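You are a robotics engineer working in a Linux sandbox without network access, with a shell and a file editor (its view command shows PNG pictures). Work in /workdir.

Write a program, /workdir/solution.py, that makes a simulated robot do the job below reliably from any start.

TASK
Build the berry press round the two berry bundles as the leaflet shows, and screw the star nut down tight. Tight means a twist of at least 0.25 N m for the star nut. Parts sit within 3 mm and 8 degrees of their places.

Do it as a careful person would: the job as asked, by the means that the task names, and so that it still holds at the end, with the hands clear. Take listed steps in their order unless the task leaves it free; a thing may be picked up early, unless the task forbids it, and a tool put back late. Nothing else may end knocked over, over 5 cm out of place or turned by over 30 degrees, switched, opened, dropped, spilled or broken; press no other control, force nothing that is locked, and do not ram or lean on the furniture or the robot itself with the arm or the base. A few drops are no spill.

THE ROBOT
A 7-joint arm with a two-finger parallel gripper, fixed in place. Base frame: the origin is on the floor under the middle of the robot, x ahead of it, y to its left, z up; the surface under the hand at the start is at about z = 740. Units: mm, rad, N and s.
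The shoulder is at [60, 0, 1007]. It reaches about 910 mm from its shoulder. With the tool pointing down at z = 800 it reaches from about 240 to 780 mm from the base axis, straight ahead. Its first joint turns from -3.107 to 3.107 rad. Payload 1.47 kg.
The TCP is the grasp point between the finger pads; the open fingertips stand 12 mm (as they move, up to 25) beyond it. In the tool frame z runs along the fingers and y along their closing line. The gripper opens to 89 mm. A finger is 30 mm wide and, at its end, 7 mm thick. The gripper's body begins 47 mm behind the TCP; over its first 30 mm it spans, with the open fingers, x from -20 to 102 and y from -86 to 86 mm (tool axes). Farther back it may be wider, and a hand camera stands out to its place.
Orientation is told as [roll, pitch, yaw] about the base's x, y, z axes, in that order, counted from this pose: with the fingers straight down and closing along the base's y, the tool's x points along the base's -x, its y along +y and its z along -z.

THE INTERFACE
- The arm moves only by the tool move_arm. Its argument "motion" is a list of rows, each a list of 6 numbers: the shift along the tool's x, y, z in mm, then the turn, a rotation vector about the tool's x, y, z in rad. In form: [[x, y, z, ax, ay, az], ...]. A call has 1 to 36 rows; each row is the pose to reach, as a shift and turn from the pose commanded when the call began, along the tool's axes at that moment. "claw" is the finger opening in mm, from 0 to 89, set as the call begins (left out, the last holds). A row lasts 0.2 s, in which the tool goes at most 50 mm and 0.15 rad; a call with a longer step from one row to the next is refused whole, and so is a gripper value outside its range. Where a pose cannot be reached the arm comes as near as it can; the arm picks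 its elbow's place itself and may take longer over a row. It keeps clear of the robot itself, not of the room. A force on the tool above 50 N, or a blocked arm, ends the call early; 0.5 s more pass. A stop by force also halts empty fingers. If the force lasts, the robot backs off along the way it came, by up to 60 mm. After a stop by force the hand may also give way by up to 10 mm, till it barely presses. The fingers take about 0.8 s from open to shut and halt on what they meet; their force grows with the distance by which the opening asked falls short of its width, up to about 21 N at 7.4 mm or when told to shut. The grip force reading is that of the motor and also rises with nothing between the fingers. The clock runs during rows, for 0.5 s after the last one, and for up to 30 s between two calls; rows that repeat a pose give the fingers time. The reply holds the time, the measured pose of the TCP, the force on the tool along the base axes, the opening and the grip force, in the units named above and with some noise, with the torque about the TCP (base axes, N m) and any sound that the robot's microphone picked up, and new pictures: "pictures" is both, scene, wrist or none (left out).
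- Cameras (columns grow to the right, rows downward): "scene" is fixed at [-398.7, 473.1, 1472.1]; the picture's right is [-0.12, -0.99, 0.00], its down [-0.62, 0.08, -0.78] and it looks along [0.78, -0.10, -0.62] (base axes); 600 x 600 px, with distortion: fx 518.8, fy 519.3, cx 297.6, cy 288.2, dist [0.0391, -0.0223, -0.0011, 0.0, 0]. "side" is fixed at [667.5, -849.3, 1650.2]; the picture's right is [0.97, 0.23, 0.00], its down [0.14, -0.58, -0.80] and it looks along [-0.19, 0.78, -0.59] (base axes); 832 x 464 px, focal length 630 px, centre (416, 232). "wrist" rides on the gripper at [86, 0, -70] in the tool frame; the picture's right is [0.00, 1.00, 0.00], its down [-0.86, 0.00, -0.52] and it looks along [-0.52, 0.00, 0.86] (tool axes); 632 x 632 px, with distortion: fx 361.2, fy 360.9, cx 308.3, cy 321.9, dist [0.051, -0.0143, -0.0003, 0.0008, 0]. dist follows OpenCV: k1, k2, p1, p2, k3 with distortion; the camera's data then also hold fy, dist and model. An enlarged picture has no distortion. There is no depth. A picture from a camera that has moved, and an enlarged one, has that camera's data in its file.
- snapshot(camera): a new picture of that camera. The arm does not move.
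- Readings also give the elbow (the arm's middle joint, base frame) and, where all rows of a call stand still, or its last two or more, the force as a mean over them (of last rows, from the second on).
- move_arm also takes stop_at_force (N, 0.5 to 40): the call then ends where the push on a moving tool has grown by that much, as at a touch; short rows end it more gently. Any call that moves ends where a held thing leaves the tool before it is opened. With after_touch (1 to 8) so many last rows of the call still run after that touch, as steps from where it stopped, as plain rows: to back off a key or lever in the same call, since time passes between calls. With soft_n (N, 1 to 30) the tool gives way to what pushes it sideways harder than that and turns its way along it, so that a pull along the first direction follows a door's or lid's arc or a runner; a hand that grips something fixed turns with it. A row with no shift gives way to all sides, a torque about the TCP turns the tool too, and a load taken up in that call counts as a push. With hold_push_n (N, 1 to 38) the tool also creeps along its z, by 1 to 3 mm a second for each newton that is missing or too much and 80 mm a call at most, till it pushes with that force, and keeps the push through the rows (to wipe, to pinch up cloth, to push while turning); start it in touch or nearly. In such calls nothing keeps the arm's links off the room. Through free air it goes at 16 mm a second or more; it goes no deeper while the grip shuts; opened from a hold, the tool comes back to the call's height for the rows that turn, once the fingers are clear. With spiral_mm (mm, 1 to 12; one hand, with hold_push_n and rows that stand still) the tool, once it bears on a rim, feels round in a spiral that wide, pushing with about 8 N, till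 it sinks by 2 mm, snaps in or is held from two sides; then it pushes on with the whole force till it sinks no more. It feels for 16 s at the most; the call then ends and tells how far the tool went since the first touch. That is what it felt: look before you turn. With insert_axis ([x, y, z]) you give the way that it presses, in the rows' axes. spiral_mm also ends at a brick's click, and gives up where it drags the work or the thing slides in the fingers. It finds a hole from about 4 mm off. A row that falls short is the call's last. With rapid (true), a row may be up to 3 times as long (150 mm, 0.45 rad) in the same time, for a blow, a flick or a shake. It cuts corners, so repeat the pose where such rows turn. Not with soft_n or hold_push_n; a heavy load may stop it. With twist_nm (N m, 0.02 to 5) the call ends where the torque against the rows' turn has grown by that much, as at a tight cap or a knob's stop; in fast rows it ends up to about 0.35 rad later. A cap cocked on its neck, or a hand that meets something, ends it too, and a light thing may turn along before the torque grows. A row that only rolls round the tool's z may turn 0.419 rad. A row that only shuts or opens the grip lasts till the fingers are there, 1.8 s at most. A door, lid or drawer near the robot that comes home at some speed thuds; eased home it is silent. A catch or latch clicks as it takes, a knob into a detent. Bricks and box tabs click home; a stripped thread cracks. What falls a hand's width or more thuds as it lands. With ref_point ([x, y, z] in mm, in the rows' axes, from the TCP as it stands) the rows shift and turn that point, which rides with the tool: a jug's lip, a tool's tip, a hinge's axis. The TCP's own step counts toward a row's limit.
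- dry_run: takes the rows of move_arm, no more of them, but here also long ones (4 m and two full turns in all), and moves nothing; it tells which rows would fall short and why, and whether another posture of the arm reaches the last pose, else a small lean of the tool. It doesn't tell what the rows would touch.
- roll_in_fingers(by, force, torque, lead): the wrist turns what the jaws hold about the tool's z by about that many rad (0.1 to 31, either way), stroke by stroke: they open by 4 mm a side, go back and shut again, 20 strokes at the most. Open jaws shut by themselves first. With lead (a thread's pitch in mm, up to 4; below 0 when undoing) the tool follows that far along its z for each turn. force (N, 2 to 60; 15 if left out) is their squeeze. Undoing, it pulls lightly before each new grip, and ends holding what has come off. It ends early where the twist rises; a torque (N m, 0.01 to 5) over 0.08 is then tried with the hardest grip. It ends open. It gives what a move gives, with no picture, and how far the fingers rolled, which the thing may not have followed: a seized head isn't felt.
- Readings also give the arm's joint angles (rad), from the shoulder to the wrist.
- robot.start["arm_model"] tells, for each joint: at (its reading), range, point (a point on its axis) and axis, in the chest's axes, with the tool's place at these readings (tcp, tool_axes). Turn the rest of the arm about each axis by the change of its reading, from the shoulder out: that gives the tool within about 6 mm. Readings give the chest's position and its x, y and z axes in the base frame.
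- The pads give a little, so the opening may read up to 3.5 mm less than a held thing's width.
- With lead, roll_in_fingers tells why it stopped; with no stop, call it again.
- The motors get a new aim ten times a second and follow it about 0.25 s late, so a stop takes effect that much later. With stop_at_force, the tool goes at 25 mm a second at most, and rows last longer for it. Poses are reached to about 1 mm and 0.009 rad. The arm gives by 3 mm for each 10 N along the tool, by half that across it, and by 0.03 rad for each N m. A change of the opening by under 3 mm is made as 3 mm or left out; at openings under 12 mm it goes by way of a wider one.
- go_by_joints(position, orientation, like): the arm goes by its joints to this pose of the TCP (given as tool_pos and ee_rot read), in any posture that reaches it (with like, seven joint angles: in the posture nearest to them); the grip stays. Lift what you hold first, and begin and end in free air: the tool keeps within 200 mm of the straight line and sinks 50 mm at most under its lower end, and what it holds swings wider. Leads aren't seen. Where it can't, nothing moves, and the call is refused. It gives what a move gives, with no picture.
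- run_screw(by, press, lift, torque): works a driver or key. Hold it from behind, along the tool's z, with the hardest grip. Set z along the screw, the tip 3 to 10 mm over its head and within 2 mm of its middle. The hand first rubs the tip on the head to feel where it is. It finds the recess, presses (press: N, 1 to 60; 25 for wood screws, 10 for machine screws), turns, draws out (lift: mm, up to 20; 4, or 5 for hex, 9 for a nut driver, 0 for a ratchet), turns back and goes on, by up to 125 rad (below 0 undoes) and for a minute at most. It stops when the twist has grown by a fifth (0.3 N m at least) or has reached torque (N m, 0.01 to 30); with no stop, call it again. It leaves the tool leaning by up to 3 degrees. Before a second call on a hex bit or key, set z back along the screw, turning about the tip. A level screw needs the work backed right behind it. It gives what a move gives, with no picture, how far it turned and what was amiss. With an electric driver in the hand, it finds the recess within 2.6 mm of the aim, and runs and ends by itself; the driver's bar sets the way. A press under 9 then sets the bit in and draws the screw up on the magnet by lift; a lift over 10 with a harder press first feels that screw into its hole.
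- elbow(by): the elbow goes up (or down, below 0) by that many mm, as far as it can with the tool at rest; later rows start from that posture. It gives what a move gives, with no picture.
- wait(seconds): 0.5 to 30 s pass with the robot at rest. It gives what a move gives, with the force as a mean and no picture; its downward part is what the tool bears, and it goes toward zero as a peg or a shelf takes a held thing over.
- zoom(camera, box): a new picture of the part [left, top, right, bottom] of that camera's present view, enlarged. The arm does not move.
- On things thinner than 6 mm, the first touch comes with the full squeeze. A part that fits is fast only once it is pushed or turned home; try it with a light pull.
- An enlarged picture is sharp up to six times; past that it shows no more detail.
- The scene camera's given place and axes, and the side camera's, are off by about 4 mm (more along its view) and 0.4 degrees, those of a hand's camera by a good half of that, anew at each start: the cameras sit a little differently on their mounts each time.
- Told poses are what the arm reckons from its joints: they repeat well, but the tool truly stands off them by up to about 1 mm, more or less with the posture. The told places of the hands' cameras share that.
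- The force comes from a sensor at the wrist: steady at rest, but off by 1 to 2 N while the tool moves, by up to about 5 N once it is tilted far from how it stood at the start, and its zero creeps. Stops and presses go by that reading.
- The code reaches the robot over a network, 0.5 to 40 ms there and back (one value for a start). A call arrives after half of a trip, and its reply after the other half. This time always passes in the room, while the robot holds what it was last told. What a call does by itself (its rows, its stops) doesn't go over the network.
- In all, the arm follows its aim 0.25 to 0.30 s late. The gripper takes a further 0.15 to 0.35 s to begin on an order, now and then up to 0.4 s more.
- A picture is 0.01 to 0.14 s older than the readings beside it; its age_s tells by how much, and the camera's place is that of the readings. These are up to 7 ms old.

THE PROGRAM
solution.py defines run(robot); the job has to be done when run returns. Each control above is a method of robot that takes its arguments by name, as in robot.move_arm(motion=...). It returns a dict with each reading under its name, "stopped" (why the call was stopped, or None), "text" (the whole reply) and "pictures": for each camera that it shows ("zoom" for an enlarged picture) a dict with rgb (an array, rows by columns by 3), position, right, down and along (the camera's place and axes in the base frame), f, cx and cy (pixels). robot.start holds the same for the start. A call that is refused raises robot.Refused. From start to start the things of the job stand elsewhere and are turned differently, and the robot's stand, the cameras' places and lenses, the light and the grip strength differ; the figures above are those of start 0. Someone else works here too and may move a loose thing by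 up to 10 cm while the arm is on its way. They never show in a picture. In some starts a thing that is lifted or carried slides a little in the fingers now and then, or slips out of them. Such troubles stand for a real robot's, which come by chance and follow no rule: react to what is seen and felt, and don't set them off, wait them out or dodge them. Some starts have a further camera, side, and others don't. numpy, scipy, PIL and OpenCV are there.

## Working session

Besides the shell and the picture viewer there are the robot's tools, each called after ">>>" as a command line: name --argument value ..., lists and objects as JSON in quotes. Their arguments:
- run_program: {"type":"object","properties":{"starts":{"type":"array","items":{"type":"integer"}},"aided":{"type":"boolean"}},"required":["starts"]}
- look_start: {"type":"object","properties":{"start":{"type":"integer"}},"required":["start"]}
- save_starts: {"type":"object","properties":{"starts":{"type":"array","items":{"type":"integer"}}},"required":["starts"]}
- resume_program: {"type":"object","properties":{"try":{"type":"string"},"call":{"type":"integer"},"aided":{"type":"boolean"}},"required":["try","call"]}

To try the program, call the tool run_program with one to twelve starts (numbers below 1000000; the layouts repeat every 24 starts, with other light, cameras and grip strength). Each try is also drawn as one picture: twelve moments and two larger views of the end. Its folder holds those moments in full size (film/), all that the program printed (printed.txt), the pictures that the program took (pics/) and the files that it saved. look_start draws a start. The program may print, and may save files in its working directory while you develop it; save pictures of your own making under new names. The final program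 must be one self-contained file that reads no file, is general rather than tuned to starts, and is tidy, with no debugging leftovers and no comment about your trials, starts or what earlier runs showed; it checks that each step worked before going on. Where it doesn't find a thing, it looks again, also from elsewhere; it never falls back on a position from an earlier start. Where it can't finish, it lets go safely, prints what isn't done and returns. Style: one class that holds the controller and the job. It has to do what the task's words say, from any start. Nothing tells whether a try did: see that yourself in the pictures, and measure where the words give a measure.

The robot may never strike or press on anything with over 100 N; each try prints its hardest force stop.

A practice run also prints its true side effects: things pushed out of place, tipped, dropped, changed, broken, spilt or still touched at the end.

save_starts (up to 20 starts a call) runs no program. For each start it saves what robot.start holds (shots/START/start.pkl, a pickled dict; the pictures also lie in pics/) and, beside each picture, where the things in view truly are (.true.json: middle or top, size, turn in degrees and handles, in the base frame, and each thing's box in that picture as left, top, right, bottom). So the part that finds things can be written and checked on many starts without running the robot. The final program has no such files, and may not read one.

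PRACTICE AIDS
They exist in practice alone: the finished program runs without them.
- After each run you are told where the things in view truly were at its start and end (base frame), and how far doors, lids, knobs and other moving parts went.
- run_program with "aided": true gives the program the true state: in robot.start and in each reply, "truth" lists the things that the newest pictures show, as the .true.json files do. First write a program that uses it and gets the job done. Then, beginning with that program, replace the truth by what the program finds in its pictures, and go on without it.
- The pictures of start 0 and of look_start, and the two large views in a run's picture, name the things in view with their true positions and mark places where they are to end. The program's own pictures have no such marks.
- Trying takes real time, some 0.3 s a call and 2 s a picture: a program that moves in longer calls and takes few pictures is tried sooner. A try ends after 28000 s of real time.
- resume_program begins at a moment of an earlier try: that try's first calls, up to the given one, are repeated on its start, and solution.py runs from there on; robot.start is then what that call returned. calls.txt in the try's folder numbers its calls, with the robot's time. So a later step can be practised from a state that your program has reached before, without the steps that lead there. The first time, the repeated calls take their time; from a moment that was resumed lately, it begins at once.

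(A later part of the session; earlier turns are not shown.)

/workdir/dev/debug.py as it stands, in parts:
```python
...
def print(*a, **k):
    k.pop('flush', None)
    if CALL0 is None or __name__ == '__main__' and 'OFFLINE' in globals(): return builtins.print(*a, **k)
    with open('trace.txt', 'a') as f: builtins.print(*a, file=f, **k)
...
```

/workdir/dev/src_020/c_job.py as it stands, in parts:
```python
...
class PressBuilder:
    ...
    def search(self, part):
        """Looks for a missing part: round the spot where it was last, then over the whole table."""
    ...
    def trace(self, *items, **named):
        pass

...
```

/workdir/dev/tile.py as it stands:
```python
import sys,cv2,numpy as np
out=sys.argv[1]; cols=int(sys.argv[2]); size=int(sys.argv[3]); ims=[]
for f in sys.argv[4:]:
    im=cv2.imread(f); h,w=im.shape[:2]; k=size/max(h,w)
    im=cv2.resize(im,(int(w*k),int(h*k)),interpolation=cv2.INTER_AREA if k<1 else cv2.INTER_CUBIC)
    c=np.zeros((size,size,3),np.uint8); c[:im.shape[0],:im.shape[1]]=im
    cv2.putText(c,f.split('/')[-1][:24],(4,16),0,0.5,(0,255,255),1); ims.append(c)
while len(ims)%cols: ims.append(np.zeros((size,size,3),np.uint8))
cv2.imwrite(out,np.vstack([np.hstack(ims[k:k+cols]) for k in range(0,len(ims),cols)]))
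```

View /workdir/dev/t.png

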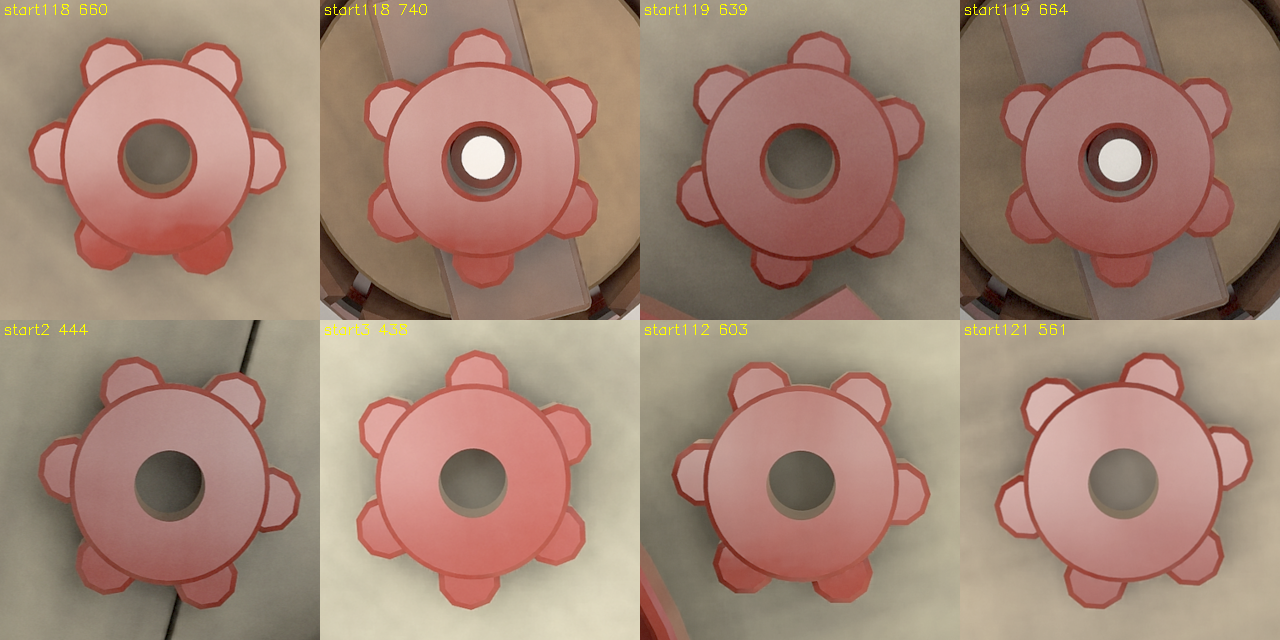

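```bash
cd /workdir; f(){ cut -c1-190 | sed 's/stopped in row \([0-9]*\): the force on the tool changed.*got/touch row \1/; s/quality/q/'; }; echo "--- 116"; grep DROP runs/021_start116/trace.txt | f; awk '/== #[0-9]* top hoop/{p=1} p' runs/021_start116/trace.txt | grep -v '^  File\|^    ' | tail -24 | f; echo "--- 120"; grep DROP runs/021_start120/trace.txt | f;  awk '/== #[0-9]* black hoop/{p=1} p' runs/021_start120/trace.txt | grep -v '^  File\|^    ' | tail -22 | f; echo "--- 118"; awk '/DROP stave/{p=1} /FAIL/{p=0} p' runs/021_start118/trace.txt | grep -v "base base\|confirm\|lowered" | head -24 | f; echo "--- 115"; awk '/DROP block/{p=1} p' runs/021_start115/trace.txt | head -8 | f
```

```text
--- 116
DROPS [('block', 0), ('bundle', 0), ('nut', 0), ('stave', 8)]
  #35 DROP bundle <96 484 769 y-82 t0> from base <-220 325 29 y-127 t0>
  #352 DROP stave <532 403 828 y171 t0> from base <30 -42 88 y126 t0>
#516 t935 confirm top hoop q=0.90 mean=0.85 | err [-477.33 285.82 1.07] yaw -6 tilt 0/0
#520 t940 confirm top hoop q=0.94 mean=0.87 | err [-477.39 285.76 1.10] yaw -6 tilt 0/0
#521 t942 gripped top hoop width=15.80 opening=15.30 force=20.90
  #523 STOP move_arm stopped in row 6: the held thing left the tool; the commanded pose is now the measured one [-0.4, 0.5, -0.4]
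#535 t960 found top hoop q=0.77 share=0.88 <363 599 740 y154 t0> | err [-475.97 293.72 0.52] yaw -2 tilt 0/0
#538 t994 inspect top hoop q=0.80 share=0.96 <363 599 740 y154 t0> | err [-476.15 293.66 0.84] yaw -2 tilt 0/0
#538 t994 plan top hoop plan=[<-29 47 32 y-148 t0> 15.80 base 8.10 5.78]
#542 t999 confirm top hoop q=0.92 mean=0.86 | err [-476.39 293.68 0.34] yaw -2 tilt 0/0
#546 t1004 confirm top hoop q=0.86 mean=0.86 | err [-476.38 293.67 0.59] yaw -2 tilt 0/0
#547 t1006 gripped top hoop width=15.80 opening=15.30 force=20.50
#554 t1028 held top hoop q=0.94 tried=[0.94] slid=[0.3 0.3 0.0 | -0.1 0.4 -0.4] | err [-357.80 105.81 185.05] yaw -21 tilt 0/1
#554 t1028 base base q=0.76 off=[-0.0 1.0 1.6 | -0.1 -0.0 -0.5]
#558 t1034 held top hoop q=0.95 tried=[0.95] slid=[0.3 -0.1 -0.1 | -0.0 -0.0 0.1] | err [-359.15 106.37 132.13] yaw -21 tilt 0/0
#558 t1034 base base q=0.73 off=[0.4 1.0 0.7 | -0.0 -0.2 -0.5]
#560 t1038 lowered top hoop left=[0.96 0.75 1.09] force=[-0.30 1.00 -2.60]
#564 t1042 seated top hoop q=0.95 off=[1.1 3.4 0.2 | -0.0 0.1 0.3] | err [-0.57 1.21 -0.08] yaw 0 tilt 0/0
#567 t1045 inspect top hoop q=0.77 share=0.90 <485 412 848 y-45 t0> | err [0.65 0.91 -0.02] yaw 0 tilt 0/0
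#567 t1045 plan top hoop plan=None
#570 t1050 inspect top hoop q=0.76 share=0.89 <485 412 848 y-45 t0> | err [0.53 0.86 -0.05] yaw 0 tilt 0/0
#570 t1050 plan top hoop plan=None
  #570 FAIL the top hoop cannot be gripped
Traceback (most recent call last):
RuntimeError: the top hoop cannot be gripped

--- 120
DROPS [('black hoop', 0), ('block', 0), ('bundle', 1), ('stave', 8)]
  #63 DROP bundle <381 761 771 y167 t1> from base <227 320 31 y122 t1>
  #341 DROP stave <129 536 896 y119 t0> from base <-110 338 157 y74 t0>
  #453 DROP black hoop <445 380 925 y-45 t0> from base <4 4 185 y-90 t0>
== #434 black hoop cpu 212
#439 t762 inspect black hoop q=0.79 share=0.86 <412 557 740 y139 t0> | err [0.25 -0.51 -0.33] yaw -0 tilt 0/0
#439 t762 plan black hoop plan=[<80 0 27 y-0 t0> 16 base 0.50 4.47]
#443 t767 confirm black hoop q=0.83 mean=0.80 | err [0.23 -0.37 -0.08] yaw -0 tilt 0/0
#447 t771 confirm black hoop q=0.80 mean=0.80 | err [0.22 -0.36 -0.05] yaw -0 tilt 0/0
#448 t773 gripped black hoop width=16 opening=16.00 force=23.80
  #453 DROP black hoop <445 380 925 y-45 t0> from base <4 4 185 y-90 t0>
  #454 STOP move_arm test drop [0.1, 0.5, -0.1]
#466 t810 found black hoop q=0.86 share=0.47 <443 402 836 y-33 t49> | err [0.32 0.05 -0.35] yaw -0 tilt 49/131
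#469 t829 inspect black hoop q=0.89 share=0.34 <443 402 836 y-33 t49> | err [0.44 0.09 -0.30] yaw -0 tilt 49/131
#469 t829 plan black hoop plan=None
#472 t834 inspect black hoop q=0.89 share=0.37 <443 402 836 y-33 t49> | err [0.35 0.09 -0.34] yaw -0 tilt 49/131
#472 t834 plan black hoop plan=None
  #472 FAIL the black hoop cannot be gripped
Traceback (most recent call last):
RuntimeError: the black hoop cannot be gripped

--- 118
  #273 DROP stave <512 51 780 y144 t4> from base <-181 -176 40 y99 t4>
  #274 STOP move_arm test drop [0.0, -0.1, -0.2]
  #274 SOUND thud
#287 t500 found stave q=0.45 share=-0.61 <522 22 806 y-49 t50> | err [-6.50 23.01 -24.14] yaw -2 tilt 0/130
#296 t521 found stave q=0.67 share=-0.92 <492 36 760 y61 t87> | err [-67.61 68.19 -40.80] yaw -72 tilt 0/93
#305 t542 found stave q=0.79 share=0.29 <472 280 736 y16 t0> | err [1.90 -0.30 -26.23] yaw -11 tilt 0/0
#308 t554 inspect stave q=0.32 share=-0.54 <471 269 740 y17 t0> | err [1.04 -11.08 -21.96] yaw -10 tilt 0/0
#320 t572 found stave q=0.52 share=0.01 <526 582 790 y-168 t83> | err [9.58 276.20 -16.06] yaw -87 tilt 0/83
#329 t593 found stave q=0.57 share=0.60 <577 693 813 y-47 t73> | err [24.60 321.27 15.74] yaw 34 tilt 0/73
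#329 t593 plan stave plan=None
#332 t626 inspect stave q=0.93 share=0.91 <139 431 748 y136 t0> | err [-0.61 -0.23 0.13] yaw -2 tilt 0/0
#332 t626 plan stave plan=[<-0 -1 108 y-90 t30> 12 base 0.50 3.30]
#341 t648 gripped stave width=12 opening=11.90 force=27.70
#347 t658 held stave q=0.95 tried=[0.95] slid=[0.1 -0.3 0.2 | 0.0 0.0 0.0] | err [-1.18 0.57 -0.97] yaw 1 tilt 0/0
#351 t665 held stave q=0.91 tried=[0.91] slid=[-0.3 0.0 -0.1 | 0.2 0.1 0.3] | err [-0.74 0.55 -0.26] yaw -1 tilt 0/0
#357 t673 seated stave q=0.87 off=[0.5 -0.0 -0.3 | -0.1 -1.0 0.2] | err [-1.41 -0.31 -0.49] yaw 0 tilt 0/1
== #357 stave cpu 220
#360 t677 inspect stave q=0.95 share=1.00 <524 4 748 y132 t0> | err [-0.42 0.21 0.02] yaw -1 tilt 0/0
#360 t677 plan stave plan=[<0 1 108 y-90 t30> 12 base 0.50 3.29]
#368 t699 gripped stave width=12 opening=11.90 force=28.10
#372 t704 held stave q=0.96 tried=[0.96] slid=[0.1 0.4 -0.3 | -0.2 0.2 0.7] | err [-1.03 1.07 0.35] yaw 0 tilt 0/0
#376 t710 held stave q=0.96 tried=[0.96] slid=[0.1 0.5 0.1 | -0.0 -0.0 0.2] | err [-0.46 0.43 0.81] yaw -0 tilt 0/0
#382 t719 seated stave q=0.95 off=[0.1 0.3 0.7 | 0.1 0.4 -0.4] | err [-0.14 0.17 0.45] yaw -0 tilt 0/0
== #382 stave cpu 236
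--- 115
  #595 DROP block <549 445 916 y170 t0> from base <121 78 176 y125 t0>
  #596 STOP move_arm test drop [-0.1, 0.0, -0.2]
#608 t1137 found block q=0.91 share=0.84 <536 367 786 y-19 t77> | err [0.76 0.47 0.47] yaw -1 tilt 103/77
#611 t1145 inspect block q=0.96 share=0.95 <536 367 786 y-18 t77> | err [0.85 0.05 0.59] yaw -0 tilt 103/77
#611 t1145 plan block plan=None
#614 t1163 inspect block q=0.97 share=0.95 <537 367 786 y-18 t77> | err [0.91 0.05 0.64] yaw -0 tilt 103/77
#614 t1163 plan block plan=None
  #614 FAIL the block cannot be gripped
```

```bash
cd /workdir; cat > dev/k41.py <<'E'
import glob,re,numpy as np,collections,sys
np.set_printoptions(suppress=True,precision=1,linewidth=200)
D=collections.defaultdict(list)
for f in sorted(sum((glob.glob(f'/workdir/runs/{p}*/trace.txt') for p in sys.argv[1:]),[])):
    for l in open(f):
        m=re.search(r'seated (.*?) quality=([\d.]+) off=\[(.*?)\]',l)
        if m: D[m.group(1)].append([float(m.group(2))]+[float(x) for x in m.group(3).replace('|','').split()])
for k,v in D.items():
    v=np.array(v); r=np.hypot(v[:,1],v[:,2]); print(k,len(v),'xy',np.percentile(r,[50,90]),np.sort(r)[-5:],'z',np.sort(np.abs(v[:,3]))[-3:],'tilt',np.sort(np.hypot(v[:,4],v[:,5]))[-3:],'yaw',np.sort(np.abs(v[:,6]))[-4:],'q',np.sort(v[:,0])[:3].round(2)*100)
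E
python dev/k41.py 016 017 019 021; grep -h "lowered top hoop\|seated top hoop" runs/017_*/trace.txt runs/021_*/trace.txt | sed 's/^#[0-9]* t[0-9]* //; s/ top hoop//; s/| err.*//' | paste - - | cut -c1-170; python dev/tile.py dev/t.png 3 420 runs/021_start116/o0558.jpg runs/021_start116/o0564.jpg runs/021_start116/o0567.jpg
```

```text
bundle 90 xy [0.5 1. ] [1.2 1.3 1.4 1.4 1.8] z [0.7 0.8 1.2] tilt [0.5 0.6 1. ] yaw [0.9 1.  1.2 1.2] q [91. 92. 92.]
stave 456 xy [0.3 0.7] [1.  1.  1.  1.6 2.3] z [1.1 1.1 1.4] tilt [1.  1.  1.8] yaw [1.1 1.2 1.3 1.3] q [82. 86. 86.]
black hoop 43 xy [0.7 1.4] [1.4 1.5 1.6 1.7 1.9] z [1.6 1.6 1.7] tilt [0.8 1.3 1.6] yaw [0.7 0.8 0.8 1.3] q [72. 77. 77.]
top hoop 42 xy [0.9 1.7] [1.7 1.9 1.9 2.3 3.6] z [0.6 0.6 0.8] tilt [0.4 0.4 0.8] yaw [0.7 0.8 0.8 1.1] q [79. 88. 88.]
plate 41 xy [0.6 0.9] [0.9 0.9 0.9 0.9 1.2] z [0.4 0.4 0.7] tilt [0.2 0.2 0.3] yaw [1.2 1.3 1.4 1.4] q [88. 91. 91.]
block 40 xy [0.4 1. ] [1.  1.  1.1 1.2 1.6] z [1.  1.  1.3] tilt [0.6 0.6 0.7] yaw [0.7 0.8 0.8 0.9] q [94. 94. 95.]
lowered left=[0.36 0.70 0.11] force=[-0.10 -0.40 -2.80]	seated quality=0.97 off=[-0.3 -0.1 0.4 | -0.1 0.0 -0.4] 
lowered left=[0.19 -0.43 -0.21] force=[-0.10 -0.10 -2.60]	seated quality=0.97 off=[-0.6 0.3 -0.2 | 0.0 0.1 -0.0] 
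lowered left=[-0.30 0.24 0.02] force=[0.20 0.00 -1.70]	seated quality=0.96 off=[-0.1 0.2 0.0 | -0.1 0.2 0.2] 
lowered left=[0.50 0.88 0.23] force=[0.30 0.00 -2.60]	seated quality=0.96 off=[-0.4 1.7 0.1 | -0.0 -0.1 0.0] 
lowered left=[0.08 0.42 -0.19] force=[-0.70 -0.70 -3.10]	seated quality=0.96 off=[-0.0 -0.3 -0.1 | -0.1 0.1 0.4] 
lowered left=[-0.46 -0.05 0.30] force=[0.10 0.00 -2.50]	seated quality=0.96 off=[0.1 -0.2 0.3 | -0.1 0.0 0.2] 
lowered left=[-0.44 0.37 0.32] force=[0.30 0.50 -2.00]	lowered left=[-0.30 -0.31 -0.39] force=[-0.10 0.80 -2.80]
seated quality=0.91 off=[1.6 1.6 0.2 | -0.1 0.2 0.3] 	lowered left=[0.16 0.12 -0.06] force=[0.60 -0.40 -3.70]
seated quality=0.95 off=[-1.3 1.4 0.1 | -0.1 -0.0 0.0] 	lowered left=[0.10 0.96 -0.23] force=[-0.70 -0.30 -2.40]
seated quality=0.97 off=[-0.6 1.1 0.1 | -0.1 -0.0 -0.6] 	lowered left=[0.59 0.18 -0.01] force=[-0.80 0.20 -3.30]
seated quality=0.95 off=[-0.1 -0.5 -0.2 | -0.0 0.1 0.6] 	lowered left=[-0.09 0.25 0.07] force=[-0.70 0.50 -2.50]
seated quality=0.98 off=[-0.4 0.2 0.3 | 0.0 0.0 0.3] 	lowered left=[-1.21 -0.12 -1.35] force=[0.60 -1.60 -3.80]
seated quality=0.95 off=[-0.6 -0.2 0.0 | -0.0 -0.0 -0.5] 	lowered left=[0.64 0.47 0.14] force=[0.70 -1.30 -1.40]
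seated quality=0.93 off=[-0.7 1.1 0.3 | -0.2 -0.0 -0.8] 	lowered left=[0.02 0.06 -0.44] force=[-0.40 -0.10 -3.00]
seated quality=0.97 off=[0.2 -0.0 0.1 | 0.1 -0.1 -0.2] 	lowered left=[0.57 0.56 -0.40] force=[-0.20 -0.30 -2.40]
seated quality=0.98 off=[-0.1 1.1 0.4 | -0.2 -0.1 -0.0] 	lowered left=[-0.50 0.19 -0.02] force=[0.20 -0.10 -2.70]
seated quality=0.97 off=[0.5 0.7 -0.2 | -0.2 0.1 0.4] 	lowered left=[-0.30 0.44 0.57] force=[-0.20 0.20 -1.60]
lowered left=[0.96 0.75 1.09] force=[-0.30 1.00 -2.60]	seated quality=0.95 off=[1.1 3.4 0.2 | -0.0 0.1 0.3] 
lowered left=[-0.01 0.80 -0.13] force=[-0.50 -0.20 -2.80]	seated quality=0.89 off=[-0.9 0.8 0.6 | -0.1 -0.3 0.5] 
lowered left=[-0.30 0.18 0.60] force=[0.00 -0.10 -2.90]	seated quality=0.97 off=[-0.1 1.1 -0.1 | -0.1 -0.1 -0.0] 
lowered left=[-0.02 0.02 -0.32] force=[0.20 0.40 -1.80]	seated quality=0.97 off=[0.7 0.8 -0.1 | -0.0 0.1 -1.1] 
lowered left=[-0.16 -0.19 -0.48] force=[-0.60 0.60 -1.40]	seated quality=0.97 off=[0.5 -0.7 -0.1 | 0.0 0.1 0.3] 
lowered left=[0.51 0.15 -0.25] force=[-0.10 0.60 -1.40]	seated quality=0.97 off=[0.1 -0.8 0.3 | 0.0 -0.1 0.0] 
lowered left=[0.43 0.01 0.45] force=[-0.80 -1.20 -3.60]	lowered left=[-0.46 0.74 -0.98] force=[-0.90 -1.10 -3.40]
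seated quality=0.97 off=[0.1 -0.2 -0.1 | 0.1 0.1 0.5] 	
```

View /workdir/dev/t.png

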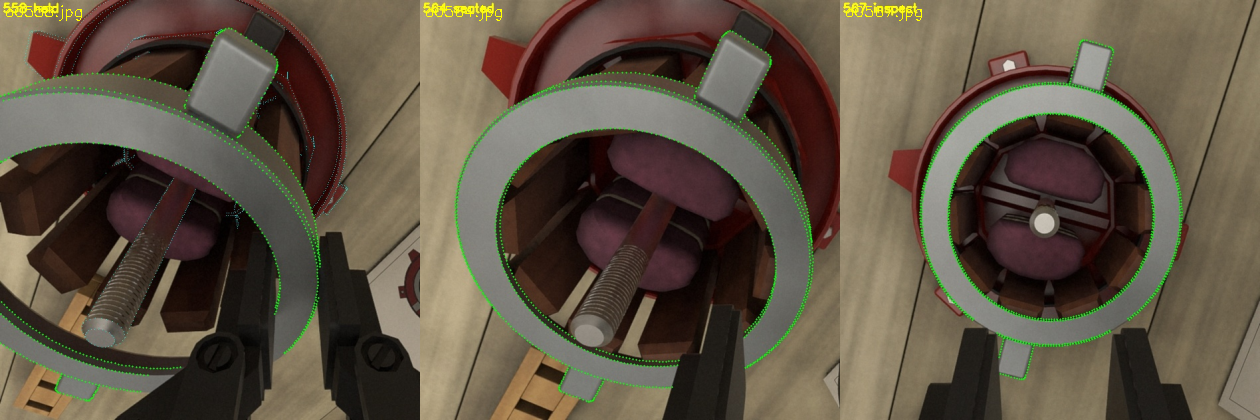

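```bash
cd /workdir; for f in runs/01[4-9]_*/trace.txt runs/021_*/trace.txt; do grep -B3 -A1 "held thing left" $f | awk -v f=$f 'BEGIN{split(f,a,"/")} /gripped|held |plan/ && !/STOP/{k=$1" "$3" "$4" "$5} /STOP/&&/left/{print a[2], "after", k, "->", $1,$3,$6,$7; getline; print "      ", substr($0,1,130)}'; done; echo; grep -c "" /dev/null; for f in runs/01[5-9]_*/trace.txt runs/021_*/trace.txt; do awk -v f=$f '/DROP |left the tool/{d=NR} (/confirm/||/inspect/){match($0,/quality=[0-9.]+/); q=substr($0,RSTART+8,RLENGTH-8)+0; if(q<0.45 && NR-d>12) print f, substr($0,1,70)}' $f; done | sed 's/runs.//; s/.trace.txt//' | head -30
```

```text
014_start11 after #296 gripped top hoop -> #297 move_arm row 4:
       #302 t600 found top hoop score=1.56 all=[1.55 1.55 1.56 0.02] <731 92 740 y135 t0> | err [0.11 1.23 0.50] yaw 0 tilt 0
014_start11 after #309 gripped top hoop -> #310 move_arm row 4:
       #315 t624 found top hoop score=1.59 all=[1.57 1.56 1.55 1.59] <731 92 740 y135 t0> | err [-0.39 0.73 0.50] yaw 1 tilt 0
014_start11 after #322 gripped top hoop -> #323 move_arm row 4:
       #328 t650 found top hoop score=1.57 all=[1.57 1.57 1.57 1.55] <730 92 740 y135 t0> | err [0.11 0.73 0.50] yaw 1 tilt 0
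014_start11 after #335 gripped top hoop -> #336 move_arm row 4:
       #341 t674 found top hoop score=1.56 all=[1.56 1.56 1.55 1.55] <730 92 740 y135 t0> | err [0.11 0.73 0.50] yaw 1 tilt 0
014_start11 after #348 gripped top hoop -> #349 move_arm row 4:
       #354 t699 found top hoop score=1.54 all=[1.52 1.54 1.52 0.02] <730 91 740 y135 t0> | err [1.11 0.73 0.50] yaw 1 tilt 0
014_start11 after #361 gripped top hoop -> #362 move_arm row 4:
       #367 t723 found top hoop score=1.56 all=[1.55 1.56 1.55 1.56] <729 91 740 y135 t0> | err [0.61 0.73 0.50] yaw 2 tilt 0
014_start11 after #374 gripped top hoop -> #375 move_arm row 4:
       #380 t745 found top hoop score=1.56 all=[1.56 1.55 1.56 1.55] <729 90 740 y132 t0> | err [0.61 0.23 0.50] yaw -1 tilt 0
014_start11 after #387 gripped top hoop -> #388 move_arm row 4:
       #393 t768 found top hoop score=1.56 all=[1.56 1.54 1.54 1.56] <727 90 740 y132 t0> | err [0.11 1.23 0.50] yaw -0 tilt 0
014_start11 after #400 gripped top hoop -> #401 move_arm row 4:
       #406 t790 found top hoop score=1.54 all=[1.54 1.54 1.54 -0.00] <727 90 740 y132 t0> | err [0.61 1.23 0.50] yaw -0 tilt 0
014_start11 after #413 gripped top hoop -> #414 move_arm row 4:
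       Traceback (most recent call last):
014_start2 after #285 gripped top hoop -> #288 go_by_joints thing left
       #293 t561 found top hoop score=0.58 all=[0.58 0.58 0.58 0.49] <587 437 740 y105 t0> | err [2.95 3.30 -17.50] yaw 2 tilt 164
014_start4 after #21 gripped bundle width=56 -> #22 move_arm row 4:
       #29 t58 found bundle score=0.25 all=[0.24 0.24 0.23 0.25] <61 419 768 y175 t90> | err [-24.89 -7.45 -8.20] yaw -38 tilt 0
014_start7 after #435 gripped top hoop -> #438 go_by_joints thing left
       #443 t808 found top hoop score=0.83 all=[0.81 0.81 0.83 0.82] <711 363 740 y172 t0> | err [-3.17 -0.59 0.50] yaw -0 tilt 180
014_start8 after #283 held top hoop -> #285 move_arm row 11:
       #285 t530 lowered top hoop left=[-0.29 -1.11 7.97] force=[0.20 0.10 -0.20]
014_start9 after #292 gripped top hoop -> #294 go_by_joints thing left
       #299 t592 found top hoop score=0.88 all=[0.88 0.87 0.87] <682 70 740 y30 t0> | err [-0.74 1.10 -15.50] yaw -1 tilt 11
016_start11 after #361 gripped top hoop -> #362 move_arm row 12:
       #371 t792 found top hoop quality=0.75 share=0.90 <726 90 739 y-47 t1> | err [0.24 0.65 -0.71] yaw 1 tilt 0/1
016_start11 after #388 gripped top hoop -> #389 move_arm row 9:
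       #398 t862 found top hoop quality=0.75 share=0.92 <725 89 739 y-49 t1> | err [0.22 1.10 -0.99] yaw 0 tilt 0/1
016_start11 after #415 gripped top hoop -> #416 move_arm row 10:
       #425 t934 found top hoop quality=0.73 share=0.92 <725 90 738 y132 t1> | err [0.34 0.19 -1.00] yaw -0 tilt 0/1
016_start11 after #442 gripped top hoop -> #443 move_arm row 9:
       #452 t1007 found top hoop quality=0.70 share=0.91 <725 90 739 y-48 t1> | err [0.19 -0.08 -0.89] yaw 0 tilt 0/1
016_start11 after #469 gripped top hoop -> #470 move_arm row 10:
       #479 t1075 found top hoop quality=0.73 share=0.91 <725 90 738 y133 t2> | err [0.20 0.15 -1.29] yaw 1 tilt 0/2
016_start11 after #496 gripped top hoop -> #497 move_arm row 10:
       #506 t1149 found top hoop quality=0.69 share=0.91 <725 91 739 y-47 t1> | err [0.25 0.84 -0.97] yaw 0 tilt 0/1
016_start11 after #523 gripped top hoop -> #524 move_arm row 7:
       #533 t1220 found top hoop quality=0.72 share=0.93 <726 91 738 y-47 t0> | err [0.66 0.32 -1.50] yaw 0 tilt 0/0
016_start11 after #550 gripped top hoop -> #551 move_arm row 9:
       #560 t1292 found top hoop quality=0.68 share=0.89 <725 90 739 y133 t1> | err [0.28 0.31 -0.71] yaw 0 tilt 0/1
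016_start11 after #577 gripped top hoop -> #578 move_arm row 10:
       #587 t1364 found top hoop quality=0.71 share=0.91 <725 91 738 y-47 t1> | err [0.22 -0.20 -1.06] yaw 0 tilt 0/1
016_start11 after #604 gripped top hoop -> #605 move_arm row 10:
       #614 t1434 found top hoop quality=0.72 share=0.92 <725 91 739 y-46 t1> | err [0.40 0.27 -0.98] yaw 1 tilt 0/1
016_start11 after #631 gripped top hoop -> #632 move_arm row 9:
       #641 t1506 found top hoop quality=0.71 share=0.91 <725 91 739 y133 t1> | err [0.24 -0.15 -0.99] yaw 0 tilt 0/1
016_start11 after #650 gripped top hoop -> #651 move_arm row 9:
       Traceback (most recent call last):
017_start17 after #58 held bundle quality=0.94 -> #60 move_arm row 10:
         #60 SOUND thud
017_start22 after #466 gripped nut width=43 -> #469 go_by_joints thing left
         #469 SOUND thud
019_start101 after #58 gripped bundle width=56 -> #60 go_by_joints thing left
         #60 SOUND thud
019_start102 after #33 gripped bundle width=56 -> #35 go_by_joints thing left
       #48 t73 found bundle quality=0.84 share=0.69 <328 569 812 y-32 t0> | err [-1.44 0.57 -0.05] yaw 0 tilt 0/180
019_start106 after #438 gripped black hoop -> #440 move_arm row 12:
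       #453 t810 found black hoop quality=0.96 share=0.97 <440 538 754 y113 t0> | err [-0.59 0.24 -0.28] yaw -0 tilt 0/180
019_start106 after #520 gripped plate width=34 -> #521 move_arm row 6:
       #534 t972 found plate quality=0.88 share=0.95 <884 -134 740 y-154 t0> | err [-0.28 -0.28 -0.16] yaw 14 tilt 0/0
019_start109 after #38 held bundle quality=0.92 -> #40 move_arm row 25:
       #53 t92 found bundle quality=0.86 share=0.75 <501 391 762 y134 t0> | err [0.38 -1.08 0.35] yaw -1 tilt 0/0
021_start113 after #590 gripped top hoop -> #591 move_arm row 5:
       #604 t1120 found top hoop quality=0.75 share=0.89 <726 248 739 y-41 t0> | err [-0.87 0.13 -0.40] yaw -0 tilt 0/0
021_start114 after #33 gripped bundle width=56 -> #37 move_arm row 1:
       #49 t75 found bundle quality=0.92 share=0.81 <126 511 739 y-68 t0> | err [-0.36 -0.13 -0.99] yaw 0 tilt 0/0
021_start114 after #107 gripped bundle width=56 -> #109 go_by_joints thing left
         #109 SOUND thud
021_start114 after #524 gripped top hoop -> #526 move_arm row 1:
       #539 t927 found top hoop quality=0.79 share=0.90 <620 279 739 y46 t0> | err [-1.43 -0.15 -0.41] yaw 1 tilt 0/0
021_start114 after #604 gripped plate width=34 -> #607 go_by_joints thing left
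         #607 SOUND thud
021_start116 after #521 gripped top hoop -> #523 move_arm row 6:
       #535 t960 found top hoop quality=0.77 share=0.88 <363 599 740 y154 t0> | err [-475.97 293.72 0.52] yaw -2 tilt 0/0
021_start117 after #469 gripped black hoop -> #471 move_arm row 7:
       #484 t888 found black hoop quality=0.81 share=0.71 <280 513 739 y42 t0> | err [-0.43 -0.97 -1.05] yaw 0 tilt 0/0
021_start118 after #669 gripped nut width=43 -> #670 move_arm row 5:
         #671 STOP move_arm stopped in row 1: the held thing left the tool; the commanded pose is now the measured one [0.2, -0.1, -0.6]
021_start119 after #112 held bundle quality=0.92 -> #113 move_arm row 17:
         #113 SOUND thud
021_start119 after #464 gripped top hoop -> #466 move_arm row 14:
       #479 t861 found top hoop quality=0.81 share=0.89 <670 161 740 y103 t0> | err [-0.04 0.48 0.12] yaw 2 tilt 0/0
021_start123 after #536 gripped top hoop -> #537 move_arm row 5:
       #549 t1008 found top hoop quality=0.79 share=0.87 <693 203 740 y83 t0> | err [-0.60 -1.03 0.26] yaw 0 tilt 0/0

0
016_start14 #282 t542 inspect top hoop quality=0.07 share=-0.71 <641 166 742 y-129
016_start15 #300 t560 inspect black hoop quality=0.13 share=-0.87 <646 141 742 y27
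016_start6 #372 t726 inspect top hoop quality=0.14 share=-0.64 <676 195 740 y-140
016_start9 #211 t417 confirm stave quality=0.37 mean=0.67 | err [0.48 -0.50 0.31]
017_start16 #513 t927 confirm nut quality=0.14 mean=0.68
017_start16 #517 t932 inspect nut quality=0.05 share=-1.00 <663 171 740 y-156 t1>
017_start17 #480 t852 confirm black hoop quality=0.11 mean=0.55 | err [-13.91 66.0
017_start17 #484 t857 inspect black hoop quality=0.08 share=-0.79 <453 549 740 y-1
017_start18 #467 t810 confirm nut quality=0.12 mean=0.67
017_start18 #471 t815 inspect nut quality=0.03 share=-1.00 <476 54 740 y94 t1>
019_start101 #533 t966 confirm black hoop quality=0.42 mean=0.72 | err [5.94 -52.00
019_start101 #537 t972 inspect black hoop quality=0.15 share=-0.86 <388 623 740 y-1
019_start111 #602 t1112 inspect block quality=0.01 share=-1.00 <467 53 740 y-80 t0>
021_start112 #630 t1196 confirm nut quality=0.02 mean=0.64
021_start112 #634 t1201 inspect nut quality=0.00 share=-1.00 <665 171 740 y-52 t1>
021_start114 #579 t1031 confirm plate quality=0.17 mean=0.70 | err [-93.25 -7.85 -0
021_start114 #583 t1036 inspect plate quality=0.12 share=-0.98 <749 -30 740 y114 t0
021_start119 #515 t968 confirm plate quality=0.15 mean=0.56 | err [27.47 58.57 -0.4
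021_start119 #518 t972 inspect plate quality=0.13 share=-0.70 <888 57 740 y-158 t0>
```

```bash
cd /workdir; f(){ cut -c1-150 | sed 's/stopped in row \([0-9]*\): the force on the tool changed.*got/touch row \1/; s/quality/q/; s/; the commanded pose is now the measured one//; s/| err.*//'; }; for s in 113 114 116 117 119 123; do echo "--- $s"; awk '/== #[0-9]* black hoop/{p=1} /== #[0-9]* block/{p=0} p' runs/021_start$s/trace.txt | grep "plan\|gripped\|STOP\|DROP\|REFUSED" | f; done; diff <(grep -A8 "^def wall_grips" dev/src_017/c_job.py) <(grep -A8 "^def wall_grips" src/c_job.py); grep -n "wall_grips(" dev/src_017/c_job.py; for r in 017_start11 017_start17 017_start19 017_start20 017_start23 017_start3; do echo $r; grep "plan top\|gripped top" runs/$r/trace.txt | f; done
```

```text
--- 113
#531 t992 plan black hoop plan=[<0 61 28 y-0 t0> 4.89 None 0.00 7.50]
#540 t1007 gripped black hoop width=4.89 opening=5.00 force=27.20
#552 t1026 plan black hoop plan=[<80 0 27 y-0 t0> 16 base 0.50 4.90]
#561 t1040 gripped black hoop width=16 opening=15.80 force=28.00
#582 t1087 plan top hoop plan=[<-29 47 32 y-148 t0> 15.80 base 8.10 5.80]
#590 t1098 gripped top hoop width=15.80 opening=15.50 force=28.00
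  #591 STOP move_arm stopped in row 5: the held thing left the tool [-0.5, -0.5, 0.4]
#607 t1153 plan top hoop plan=[<-29 47 32 y32 t0> 15.80 base 8.10 5.86]
#616 t1165 gripped top hoop width=15.80 opening=15.20 force=27.90
#634 t1201 plan plate plan=[<0 0 45 y180 t0> 34 base 0.50 0.16]
#643 t1224 gripped plate width=34 opening=33.30 force=26.90
  #645 DROP plate <567 191 770 y-12 t0> from base <-143 -116 31 y-57 t0>
  #646 STOP move_arm test drop [-0.4, 0.3, -0.4]
#662 t1272 plan plate plan=[<0 0 45 y180 t0> 34 base 0.50 0.14]
#671 t1294 gripped plate width=34 opening=34.00 force=28.10
--- 114
#459 t765 plan black hoop plan=[<80 0 27 y-0 t0> 16 base 0.50 4.83]
#468 t777 gripped black hoop width=16 opening=16.10 force=24.80
#488 t826 plan top hoop plan=[<-29 47 32 y32 t0> 15.80 base 8.10 5.94]
#496 t837 gripped top hoop width=15.80 opening=15.20 force=25.10
  #499 DROP top hoop <610 273 918 y-146 t0> from base <45 -189 178 y169 t0>
  #500 STOP move_arm test drop [0.1, -0.3, -0.1]
#515 t895 plan top hoop plan=[<-29 47 32 y-148 t0> 15.80 base 8.10 5.88]
#524 t906 gripped top hoop width=15.80 opening=15.20 force=24.90
  #526 STOP move_arm stopped in row 1: the held thing left the tool [0.1, -0.1, 0.2]
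#542 t959 plan top hoop plan=[<-29 47 32 y32 t0> 15.80 base 8.10 5.85]
#551 t970 gripped top hoop width=15.80 opening=15.20 force=24.90
#571 t1010 plan plate plan=[<0 0 45 y180 t0> 34 base 0.50 0.15]
#596 t1056 plan plate plan=[<-1 0 44 y180 t16> 34 base 0.50 0.97]
#604 t1086 gripped plate width=34 opening=34.00 force=25.00
  #607 STOP go_by_joints the held thing left the tool [1.0, -3.7, -6.8]
#623 t1126 plan plate plan=[<1 0 44 y180 t10> 34 base 0.50 0.66]
#632 t1150 gripped plate width=34 opening=33.60 force=24.70
--- 116
#458 t816 plan black hoop plan=[<80 0 27 y-0 t0> 16 base 0.50 5.04]
#467 t830 gripped black hoop width=16 opening=16.00 force=20.80
#488 t869 plan top hoop plan=[<9 56 33 y180 t30> 15.80 None 0.00 9.49]
#496 t885 gripped top hoop width=15.80 opening=14.80 force=20.70
#513 t931 plan top hoop plan=[<-29 47 32 y32 t0> 15.80 base 8.10 5.78]
#521 t942 gripped top hoop width=15.80 opening=15.30 force=20.90
  #523 STOP move_arm stopped in row 6: the held thing left the tool [-0.4, 0.5, -0.4]
#538 t994 plan top hoop plan=[<-29 47 32 y-148 t0> 15.80 base 8.10 5.78]
#547 t1006 gripped top hoop width=15.80 opening=15.30 force=20.50
#567 t1045 plan top hoop plan=None
#570 t1050 plan top hoop plan=None
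  #570 FAIL the top hoop cannot be gripped
    raise RuntimeError(f'the {part.kind} cannot be gripped')
RuntimeError: the top hoop cannot be gripped
--- 117
#432 t796 plan black hoop plan=[<80 0 27 y-0 t0> 16 base 0.50 4.69]
#441 t808 gripped black hoop width=16 opening=16.00 force=28.10
  #444 DROP black hoop <273 508 921 y41 t1> from base <22 217 181 y-4 t1>
  #445 STOP move_arm test drop [-0.3, -0.3, -0.8]
#460 t853 plan black hoop plan=[<80 0 27 y-0 t0> 16 base 0.50 4.68]
#469 t864 gripped black hoop width=16 opening=16.00 force=27.10
  #471 STOP move_arm stopped in row 7: the held thing left the tool [-0.3, -0.6, -0.6]
#487 t910 plan black hoop plan=[<80 0 27 y-0 t0> 16 base 0.50 4.90]
#496 t921 gripped black hoop width=16 opening=16.00 force=28.20
#517 t971 plan top hoop plan=[<-29 47 32 y32 t0> 15.80 base 8.10 5.92]
#525 t983 gripped top hoop width=15.80 opening=15.10 force=28.30
#545 t1025 plan plate plan=[<1 0 44 y180 t10> 34 base 0.50 0.65]
#554 t1048 gripped plate width=34 opening=33.30 force=27.50
  #556 REFUSED go_by_joints test
  #558 DROP plate <754 237 786 y132 t0> from base <173 -315 46 y87 t0>
  #559 STOP move_arm test drop [-0.6, -0.2, -0.2]
#574 t1089 plan plate plan=[<1 0 44 y180 t10> 34 base 0.50 0.65]
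#583 t1111 gripped plate width=34 opening=33.60 force=27.90
--- 119
#428 t776 plan black hoop plan=[<80 0 27 y-0 t0> 16 base 0.50 4.61]
#437 t788 gripped black hoop width=16 opening=16.00 force=26.20
#456 t828 plan top hoop plan=[<-29 47 32 y-148 t0> 15.80 base 8.10 5.75]
#464 t838 gripped top hoop width=15.80 opening=15.30 force=26.50
  #466 STOP move_arm stopped in row 14: the held thing left the tool [0.2, 0.3, 0.7]
#482 t894 plan top hoop plan=[<-29 47 32 y-148 t0> 15.80 base 8.10 5.77]
#491 t906 gripped top hoop width=15.80 opening=15.30 force=26.60
#511 t950 plan plate plan=[<2 0 44 y180 t30> 34 base 0.50 1.69]
#531 t994 plan plate plan=[<2 0 44 y180 t22> 34 base 0.50 1.41]
#539 t1026 gripped plate width=34 opening=34.00 force=26.50
  #542 REFUSED go_by_joints test
  #544 DROP plate <831 19 863 y-154 t0> from base <19 -374 123 y161 t0>
  #545 STOP move_arm test drop [-0.1, 0.2, 0.9]
#561 t1069 plan plate plan=[<1 0 44 y180 t16> 34 base 0.50 0.97]
#570 t1093 gripped plate width=34 opening=33.20 force=27.00
--- 123
#411 t734 plan black hoop plan=[<80 0 27 y-0 t0> 16 base 0.50 4.32]
#420 t744 gripped black hoop width=16 opening=16.00 force=25.00
  #423 DROP black hoop <360 505 885 y155 t1> from base <34 253 145 y110 t1>
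  #424 STOP move_arm test drop [-0.9, -0.9, -0.5]
#440 t779 plan black hoop plan=[<80 0 27 y-0 t0> 16 base 0.50 4.08]
#449 t792 gripped black hoop width=16 opening=16.00 force=24.70
#471 t849 plan black hoop plan=[<81 -0 28 y-0 t4> 16 base 0.50 4.87]
#479 t862 gripped black hoop width=16 opening=16.00 force=24.80
#499 t906 plan top hoop plan=[<-29 47 32 y32 t0> 15.80 base 8.10 5.83]
#507 t916 gripped top hoop width=15.80 opening=15.20 force=24.20
  #511 DROP top hoop <685 223 921 y73 t0> from base <61 -177 181 y27 t0>
  #512 STOP move_arm test drop [-0.3, -1.0, -0.6]
#527 t976 plan top hoop plan=[<-29 47 32 y32 t0> 15.80 base 8.10 5.79]
#536 t989 gripped top hoop width=15.80 opening=15.20 force=25.00
  #537 STOP move_arm stopped in row 5: the held thing left the tool [-0.5, -0.8, -0.8]
#552 t1042 plan top hoop plan=[<-29 47 32 y32 t0> 15.80 base 8.10 5.79]
#561 t1056 gripped top hoop width=15.80 opening=15.20 force=24.80
#585 t1122 plan top hoop plan=[<-29 47 32 y-148 t0> 15.80 base 8.10 5.82]
#593 t1133 gripped top hoop width=15.80 opening=15.20 force=24.90
#613 t1172 plan plate plan=[<2 0 44 y180 t22> 34 base 0.50 1.28]
#622 t1194 gripped plate width=34 opening=32.80 force=24.70
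  #624 DROP plate <850 125 770 y-176 t0> from base <108 -363 30 y138 t0>
  #625 STOP move_arm test drop [0.0, -0.9, -0.4]
#641 t1233 plan plate plan=[<2 0 44 y180 t22> 34 base 0.50 1.28]
#650 t1255 gripped plate width=34 opening=32.80 force=24.20
1c1
< def wall_grips(top, inner, depths):
---
> def wall_grips(edge, inner, depths):
4c4,5
<     walls = [at(yaw=np.radians(a)) @ at(0, (63.5 + inner) / 2, top) @ turn for a in range(-48, 49, 16) for turn in evenly(2)]
---
>     walls = [edge @ at(yaw=np.radians(angle)) @ at(0, (63.5 + inner) / 2) @ turn
>              for angle in range(-48, 49, 16) for turn in evenly(2)]
8,9c9
< # For each kind, in the leaflet's order: its colour, the turns that leave it the same, whether it is the same upside
< # down, its places in the base's frame, the heights above them from which it is lined up, how far it may be left to
---
> def block_grips():
64:def wall_grips(top, inner, depths):
85:                         drops=(0.5,), grips=lug_grips(), spare=wall_grips(14, 60.5, {0: 11, 16: 7, 30: 3.5, 42: 1})),
87:                       looks=(77, 22), drops=(8.1,), grips=wall_grips(17, 50, {0: 10}),
88:                       spare=wall_grips(17, 50, {16: 10.5, 30: 7, 42: 4.5})),
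017_start11
#457 t896 plan top hoop plan=[<-29 47 32 y32 t0> 15.80 base 8.10 5.84]
#465 t907 gripped top hoop width=15.80 opening=15.20 force=28.10
017_start17
#526 t939 plan top hoop plan=[<-29 47 32 y-148 t0> 15.80 base 8.10 5.80]
#534 t949 gripped top hoop width=15.80 opening=15.20 force=22.90
017_start19
#388 t682 plan top hoop plan=[<-29 47 32 y-148 t0> 15.80 base 8.10 5.88]
#396 t694 gripped top hoop width=15.80 opening=15.20 force=25.30
017_start20
#388 t682 plan top hoop plan=[<-35 44 33 y-132 t30> 15.80 None 0.00 9.87]
#396 t694 gripped top hoop width=15.80 opening=14.50 force=28.20
#415 t747 plan top hoop plan=[<-29 47 32 y-148 t0> 15.80 base 8.10 5.93]
#423 t758 gripped top hoop width=15.80 opening=15.10 force=27.90
017_start23
#374 t686 plan top hoop plan=[<-29 47 32 y-148 t0> 15.80 base 8.10 5.75]
#382 t697 gripped top hoop width=15.80 opening=15.30 force=27.80
017_start3
#361 t650 plan top hoop plan=[<-29 47 32 y32 t0> 15.80 base 8.10 5.83]
#369 t660 gripped top hoop width=15.80 opening=15.20 force=28.10
```

```bash
cd /workdir; cat > dev/k42.py <<'E'
import glob,re,numpy as np,sys
for p in sys.argv[1:]:
  for d in sorted(glob.glob(f'/workdir/runs/{p}*'),key=lambda d:int(d.split('start')[1])):
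    out=[];kind=''
    for l in open(d+'/trace.txt'):
        m=re.search(r'gripped (.*?) width',l)
        if m: kind=m.group(1)
        m=re.search(r'held (.*?) quality=([\d.]+) .*slid=\[(.*?)\]',l)
        if m:
            s=np.array([float(x) for x in m.group(3).replace('|','').split()])
            if np.abs(s[:3]).max()>2.5 or np.abs(s[3:]).max()>(4 if 'black' not in kind else 8): out.append(f'{kind}({s[0]:.0f},{s[2]:.0f},{s[4]:.0f}°)')
        if 'held thing left' in l and 'row 1:' not in l or 'held thing left' in l and not out[-1:]==[kind.upper()]: out.append(kind.upper())
    print(d.split('/')[-1],' '.join(out)[:200])
E
python dev/k42.py 016 017 019 021
```

```text
016_start2 
016_start3 
016_start6 black hoop(-0,5,-3°)
016_start7 
016_start8 black hoop(-1,1,8°)
016_start9 stave(6,8,-2°)
016_start11 TOP HOOP TOP HOOP TOP HOOP TOP HOOP TOP HOOP TOP HOOP TOP HOOP TOP HOOP TOP HOOP TOP HOOP TOP HOOP TOP HOOP
016_start12 
016_start13 
016_start14 
016_start15 bundle(-2,3,0°) stave(2,3,-0°) stave(4,7,-2°) stave(2,5,-1°)
016_start16 
017_start2 
017_start3 
017_start6 
017_start11 
017_start16 
017_start17 BUNDLE stave(-6,7,0°)
017_start18 
017_start19 
017_start20 
017_start21 stave(2,3,-2°) stave(1,3,-1°)
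017_start22 bundle(-0,11,3°) bundle(3,-2,-4°) stave(-1,6,-1°) NUT
017_start23 
019_start100 stave(2,3,-2°) stave(-7,10,-0°)
019_start101 BUNDLE stave(-9,9,-5°) stave(-2,1,6°) stave(-3,4,-1°)
019_start102 BUNDLE stave(6,-4,-6°) stave(-3,2,2°)
019_start103 
019_start104 
019_start105 
019_start106 BLACK HOOP PLATE nut(0,3,-0°)
019_start107 
019_start108 
019_start109 BUNDLE bundle(2,4,-0°) stave(1,3,0°)
019_start110 
019_start111 bundle(2,12,1°) plate(-0,14,0°)
021_start112 bundle(0,3,-0°) stave(3,2,1°) nut(-1,2,4°)
021_start113 stave(2,3,-1°) TOP HOOP nut(0,7,1°)
021_start114 BUNDLE BUNDLE TOP HOOP PLATE
021_start115 
021_start116 stave(1,3,0°) TOP HOOP
021_start117 stave(2,3,-1°) BLACK HOOP
021_start118 stave(3,1,-2°) block(9,-10,9°) NUT
021_start119 BUNDLE stave(1,-1,7°) stave(2,1,-8°) TOP HOOP top hoop(-2,2,1°) nut(-0,10,0°)
021_start120 
021_start121 stave(7,-4,-2°) stave(-9,9,13°) stave(-6,-1,-31°)
021_start122 
021_start123 TOP HOOP
```

```bash
cd /workdir; sed -n '/#449 /,/#471 /p' runs/021_start123/trace.txt | cut -c1-170; python dev/tile.py dev/t.png 4 400 runs/021_start115/o0608.jpg runs/021_start120/o0466.jpg runs/021_start123/o0748.jpg runs/021_start123/o0770.jpg
```

```text
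#449 t792 gripped black hoop width=16 opening=16.00 force=24.70
#455 t807 held black hoop quality=0.85 tried=[0.85 0.84 0.85 0.82] slid=[0.0 0.2 1.4 | -0.1 -1.5 -0.4] | err [0.08 -0.54 1.33] yaw 1 tilt 0/1
#455 t807 base base quality=0.72 off=[-0.1 0.1 0.1 | 0.0 0.1 -0.0]
#464 t839 held black hoop quality=0.84 tried=[0.84 0.85 0.83 0.83] slid=[-0.7 0.2 -1.3 | 0.1 1.7 0.2] | err [-0.17 0.14 -0.61] yaw -0 tilt 1/1
#466 t843 lowered black hoop left=[-0.67 0.30 -0.06] force=[-0.70 -0.80 -2.10]
#471 t849 inspect black hoop quality=0.83 share=0.82 <336 603 739 y0 t0> | err [-0.16 -0.60 -0.81] yaw 0 tilt 0/0
```

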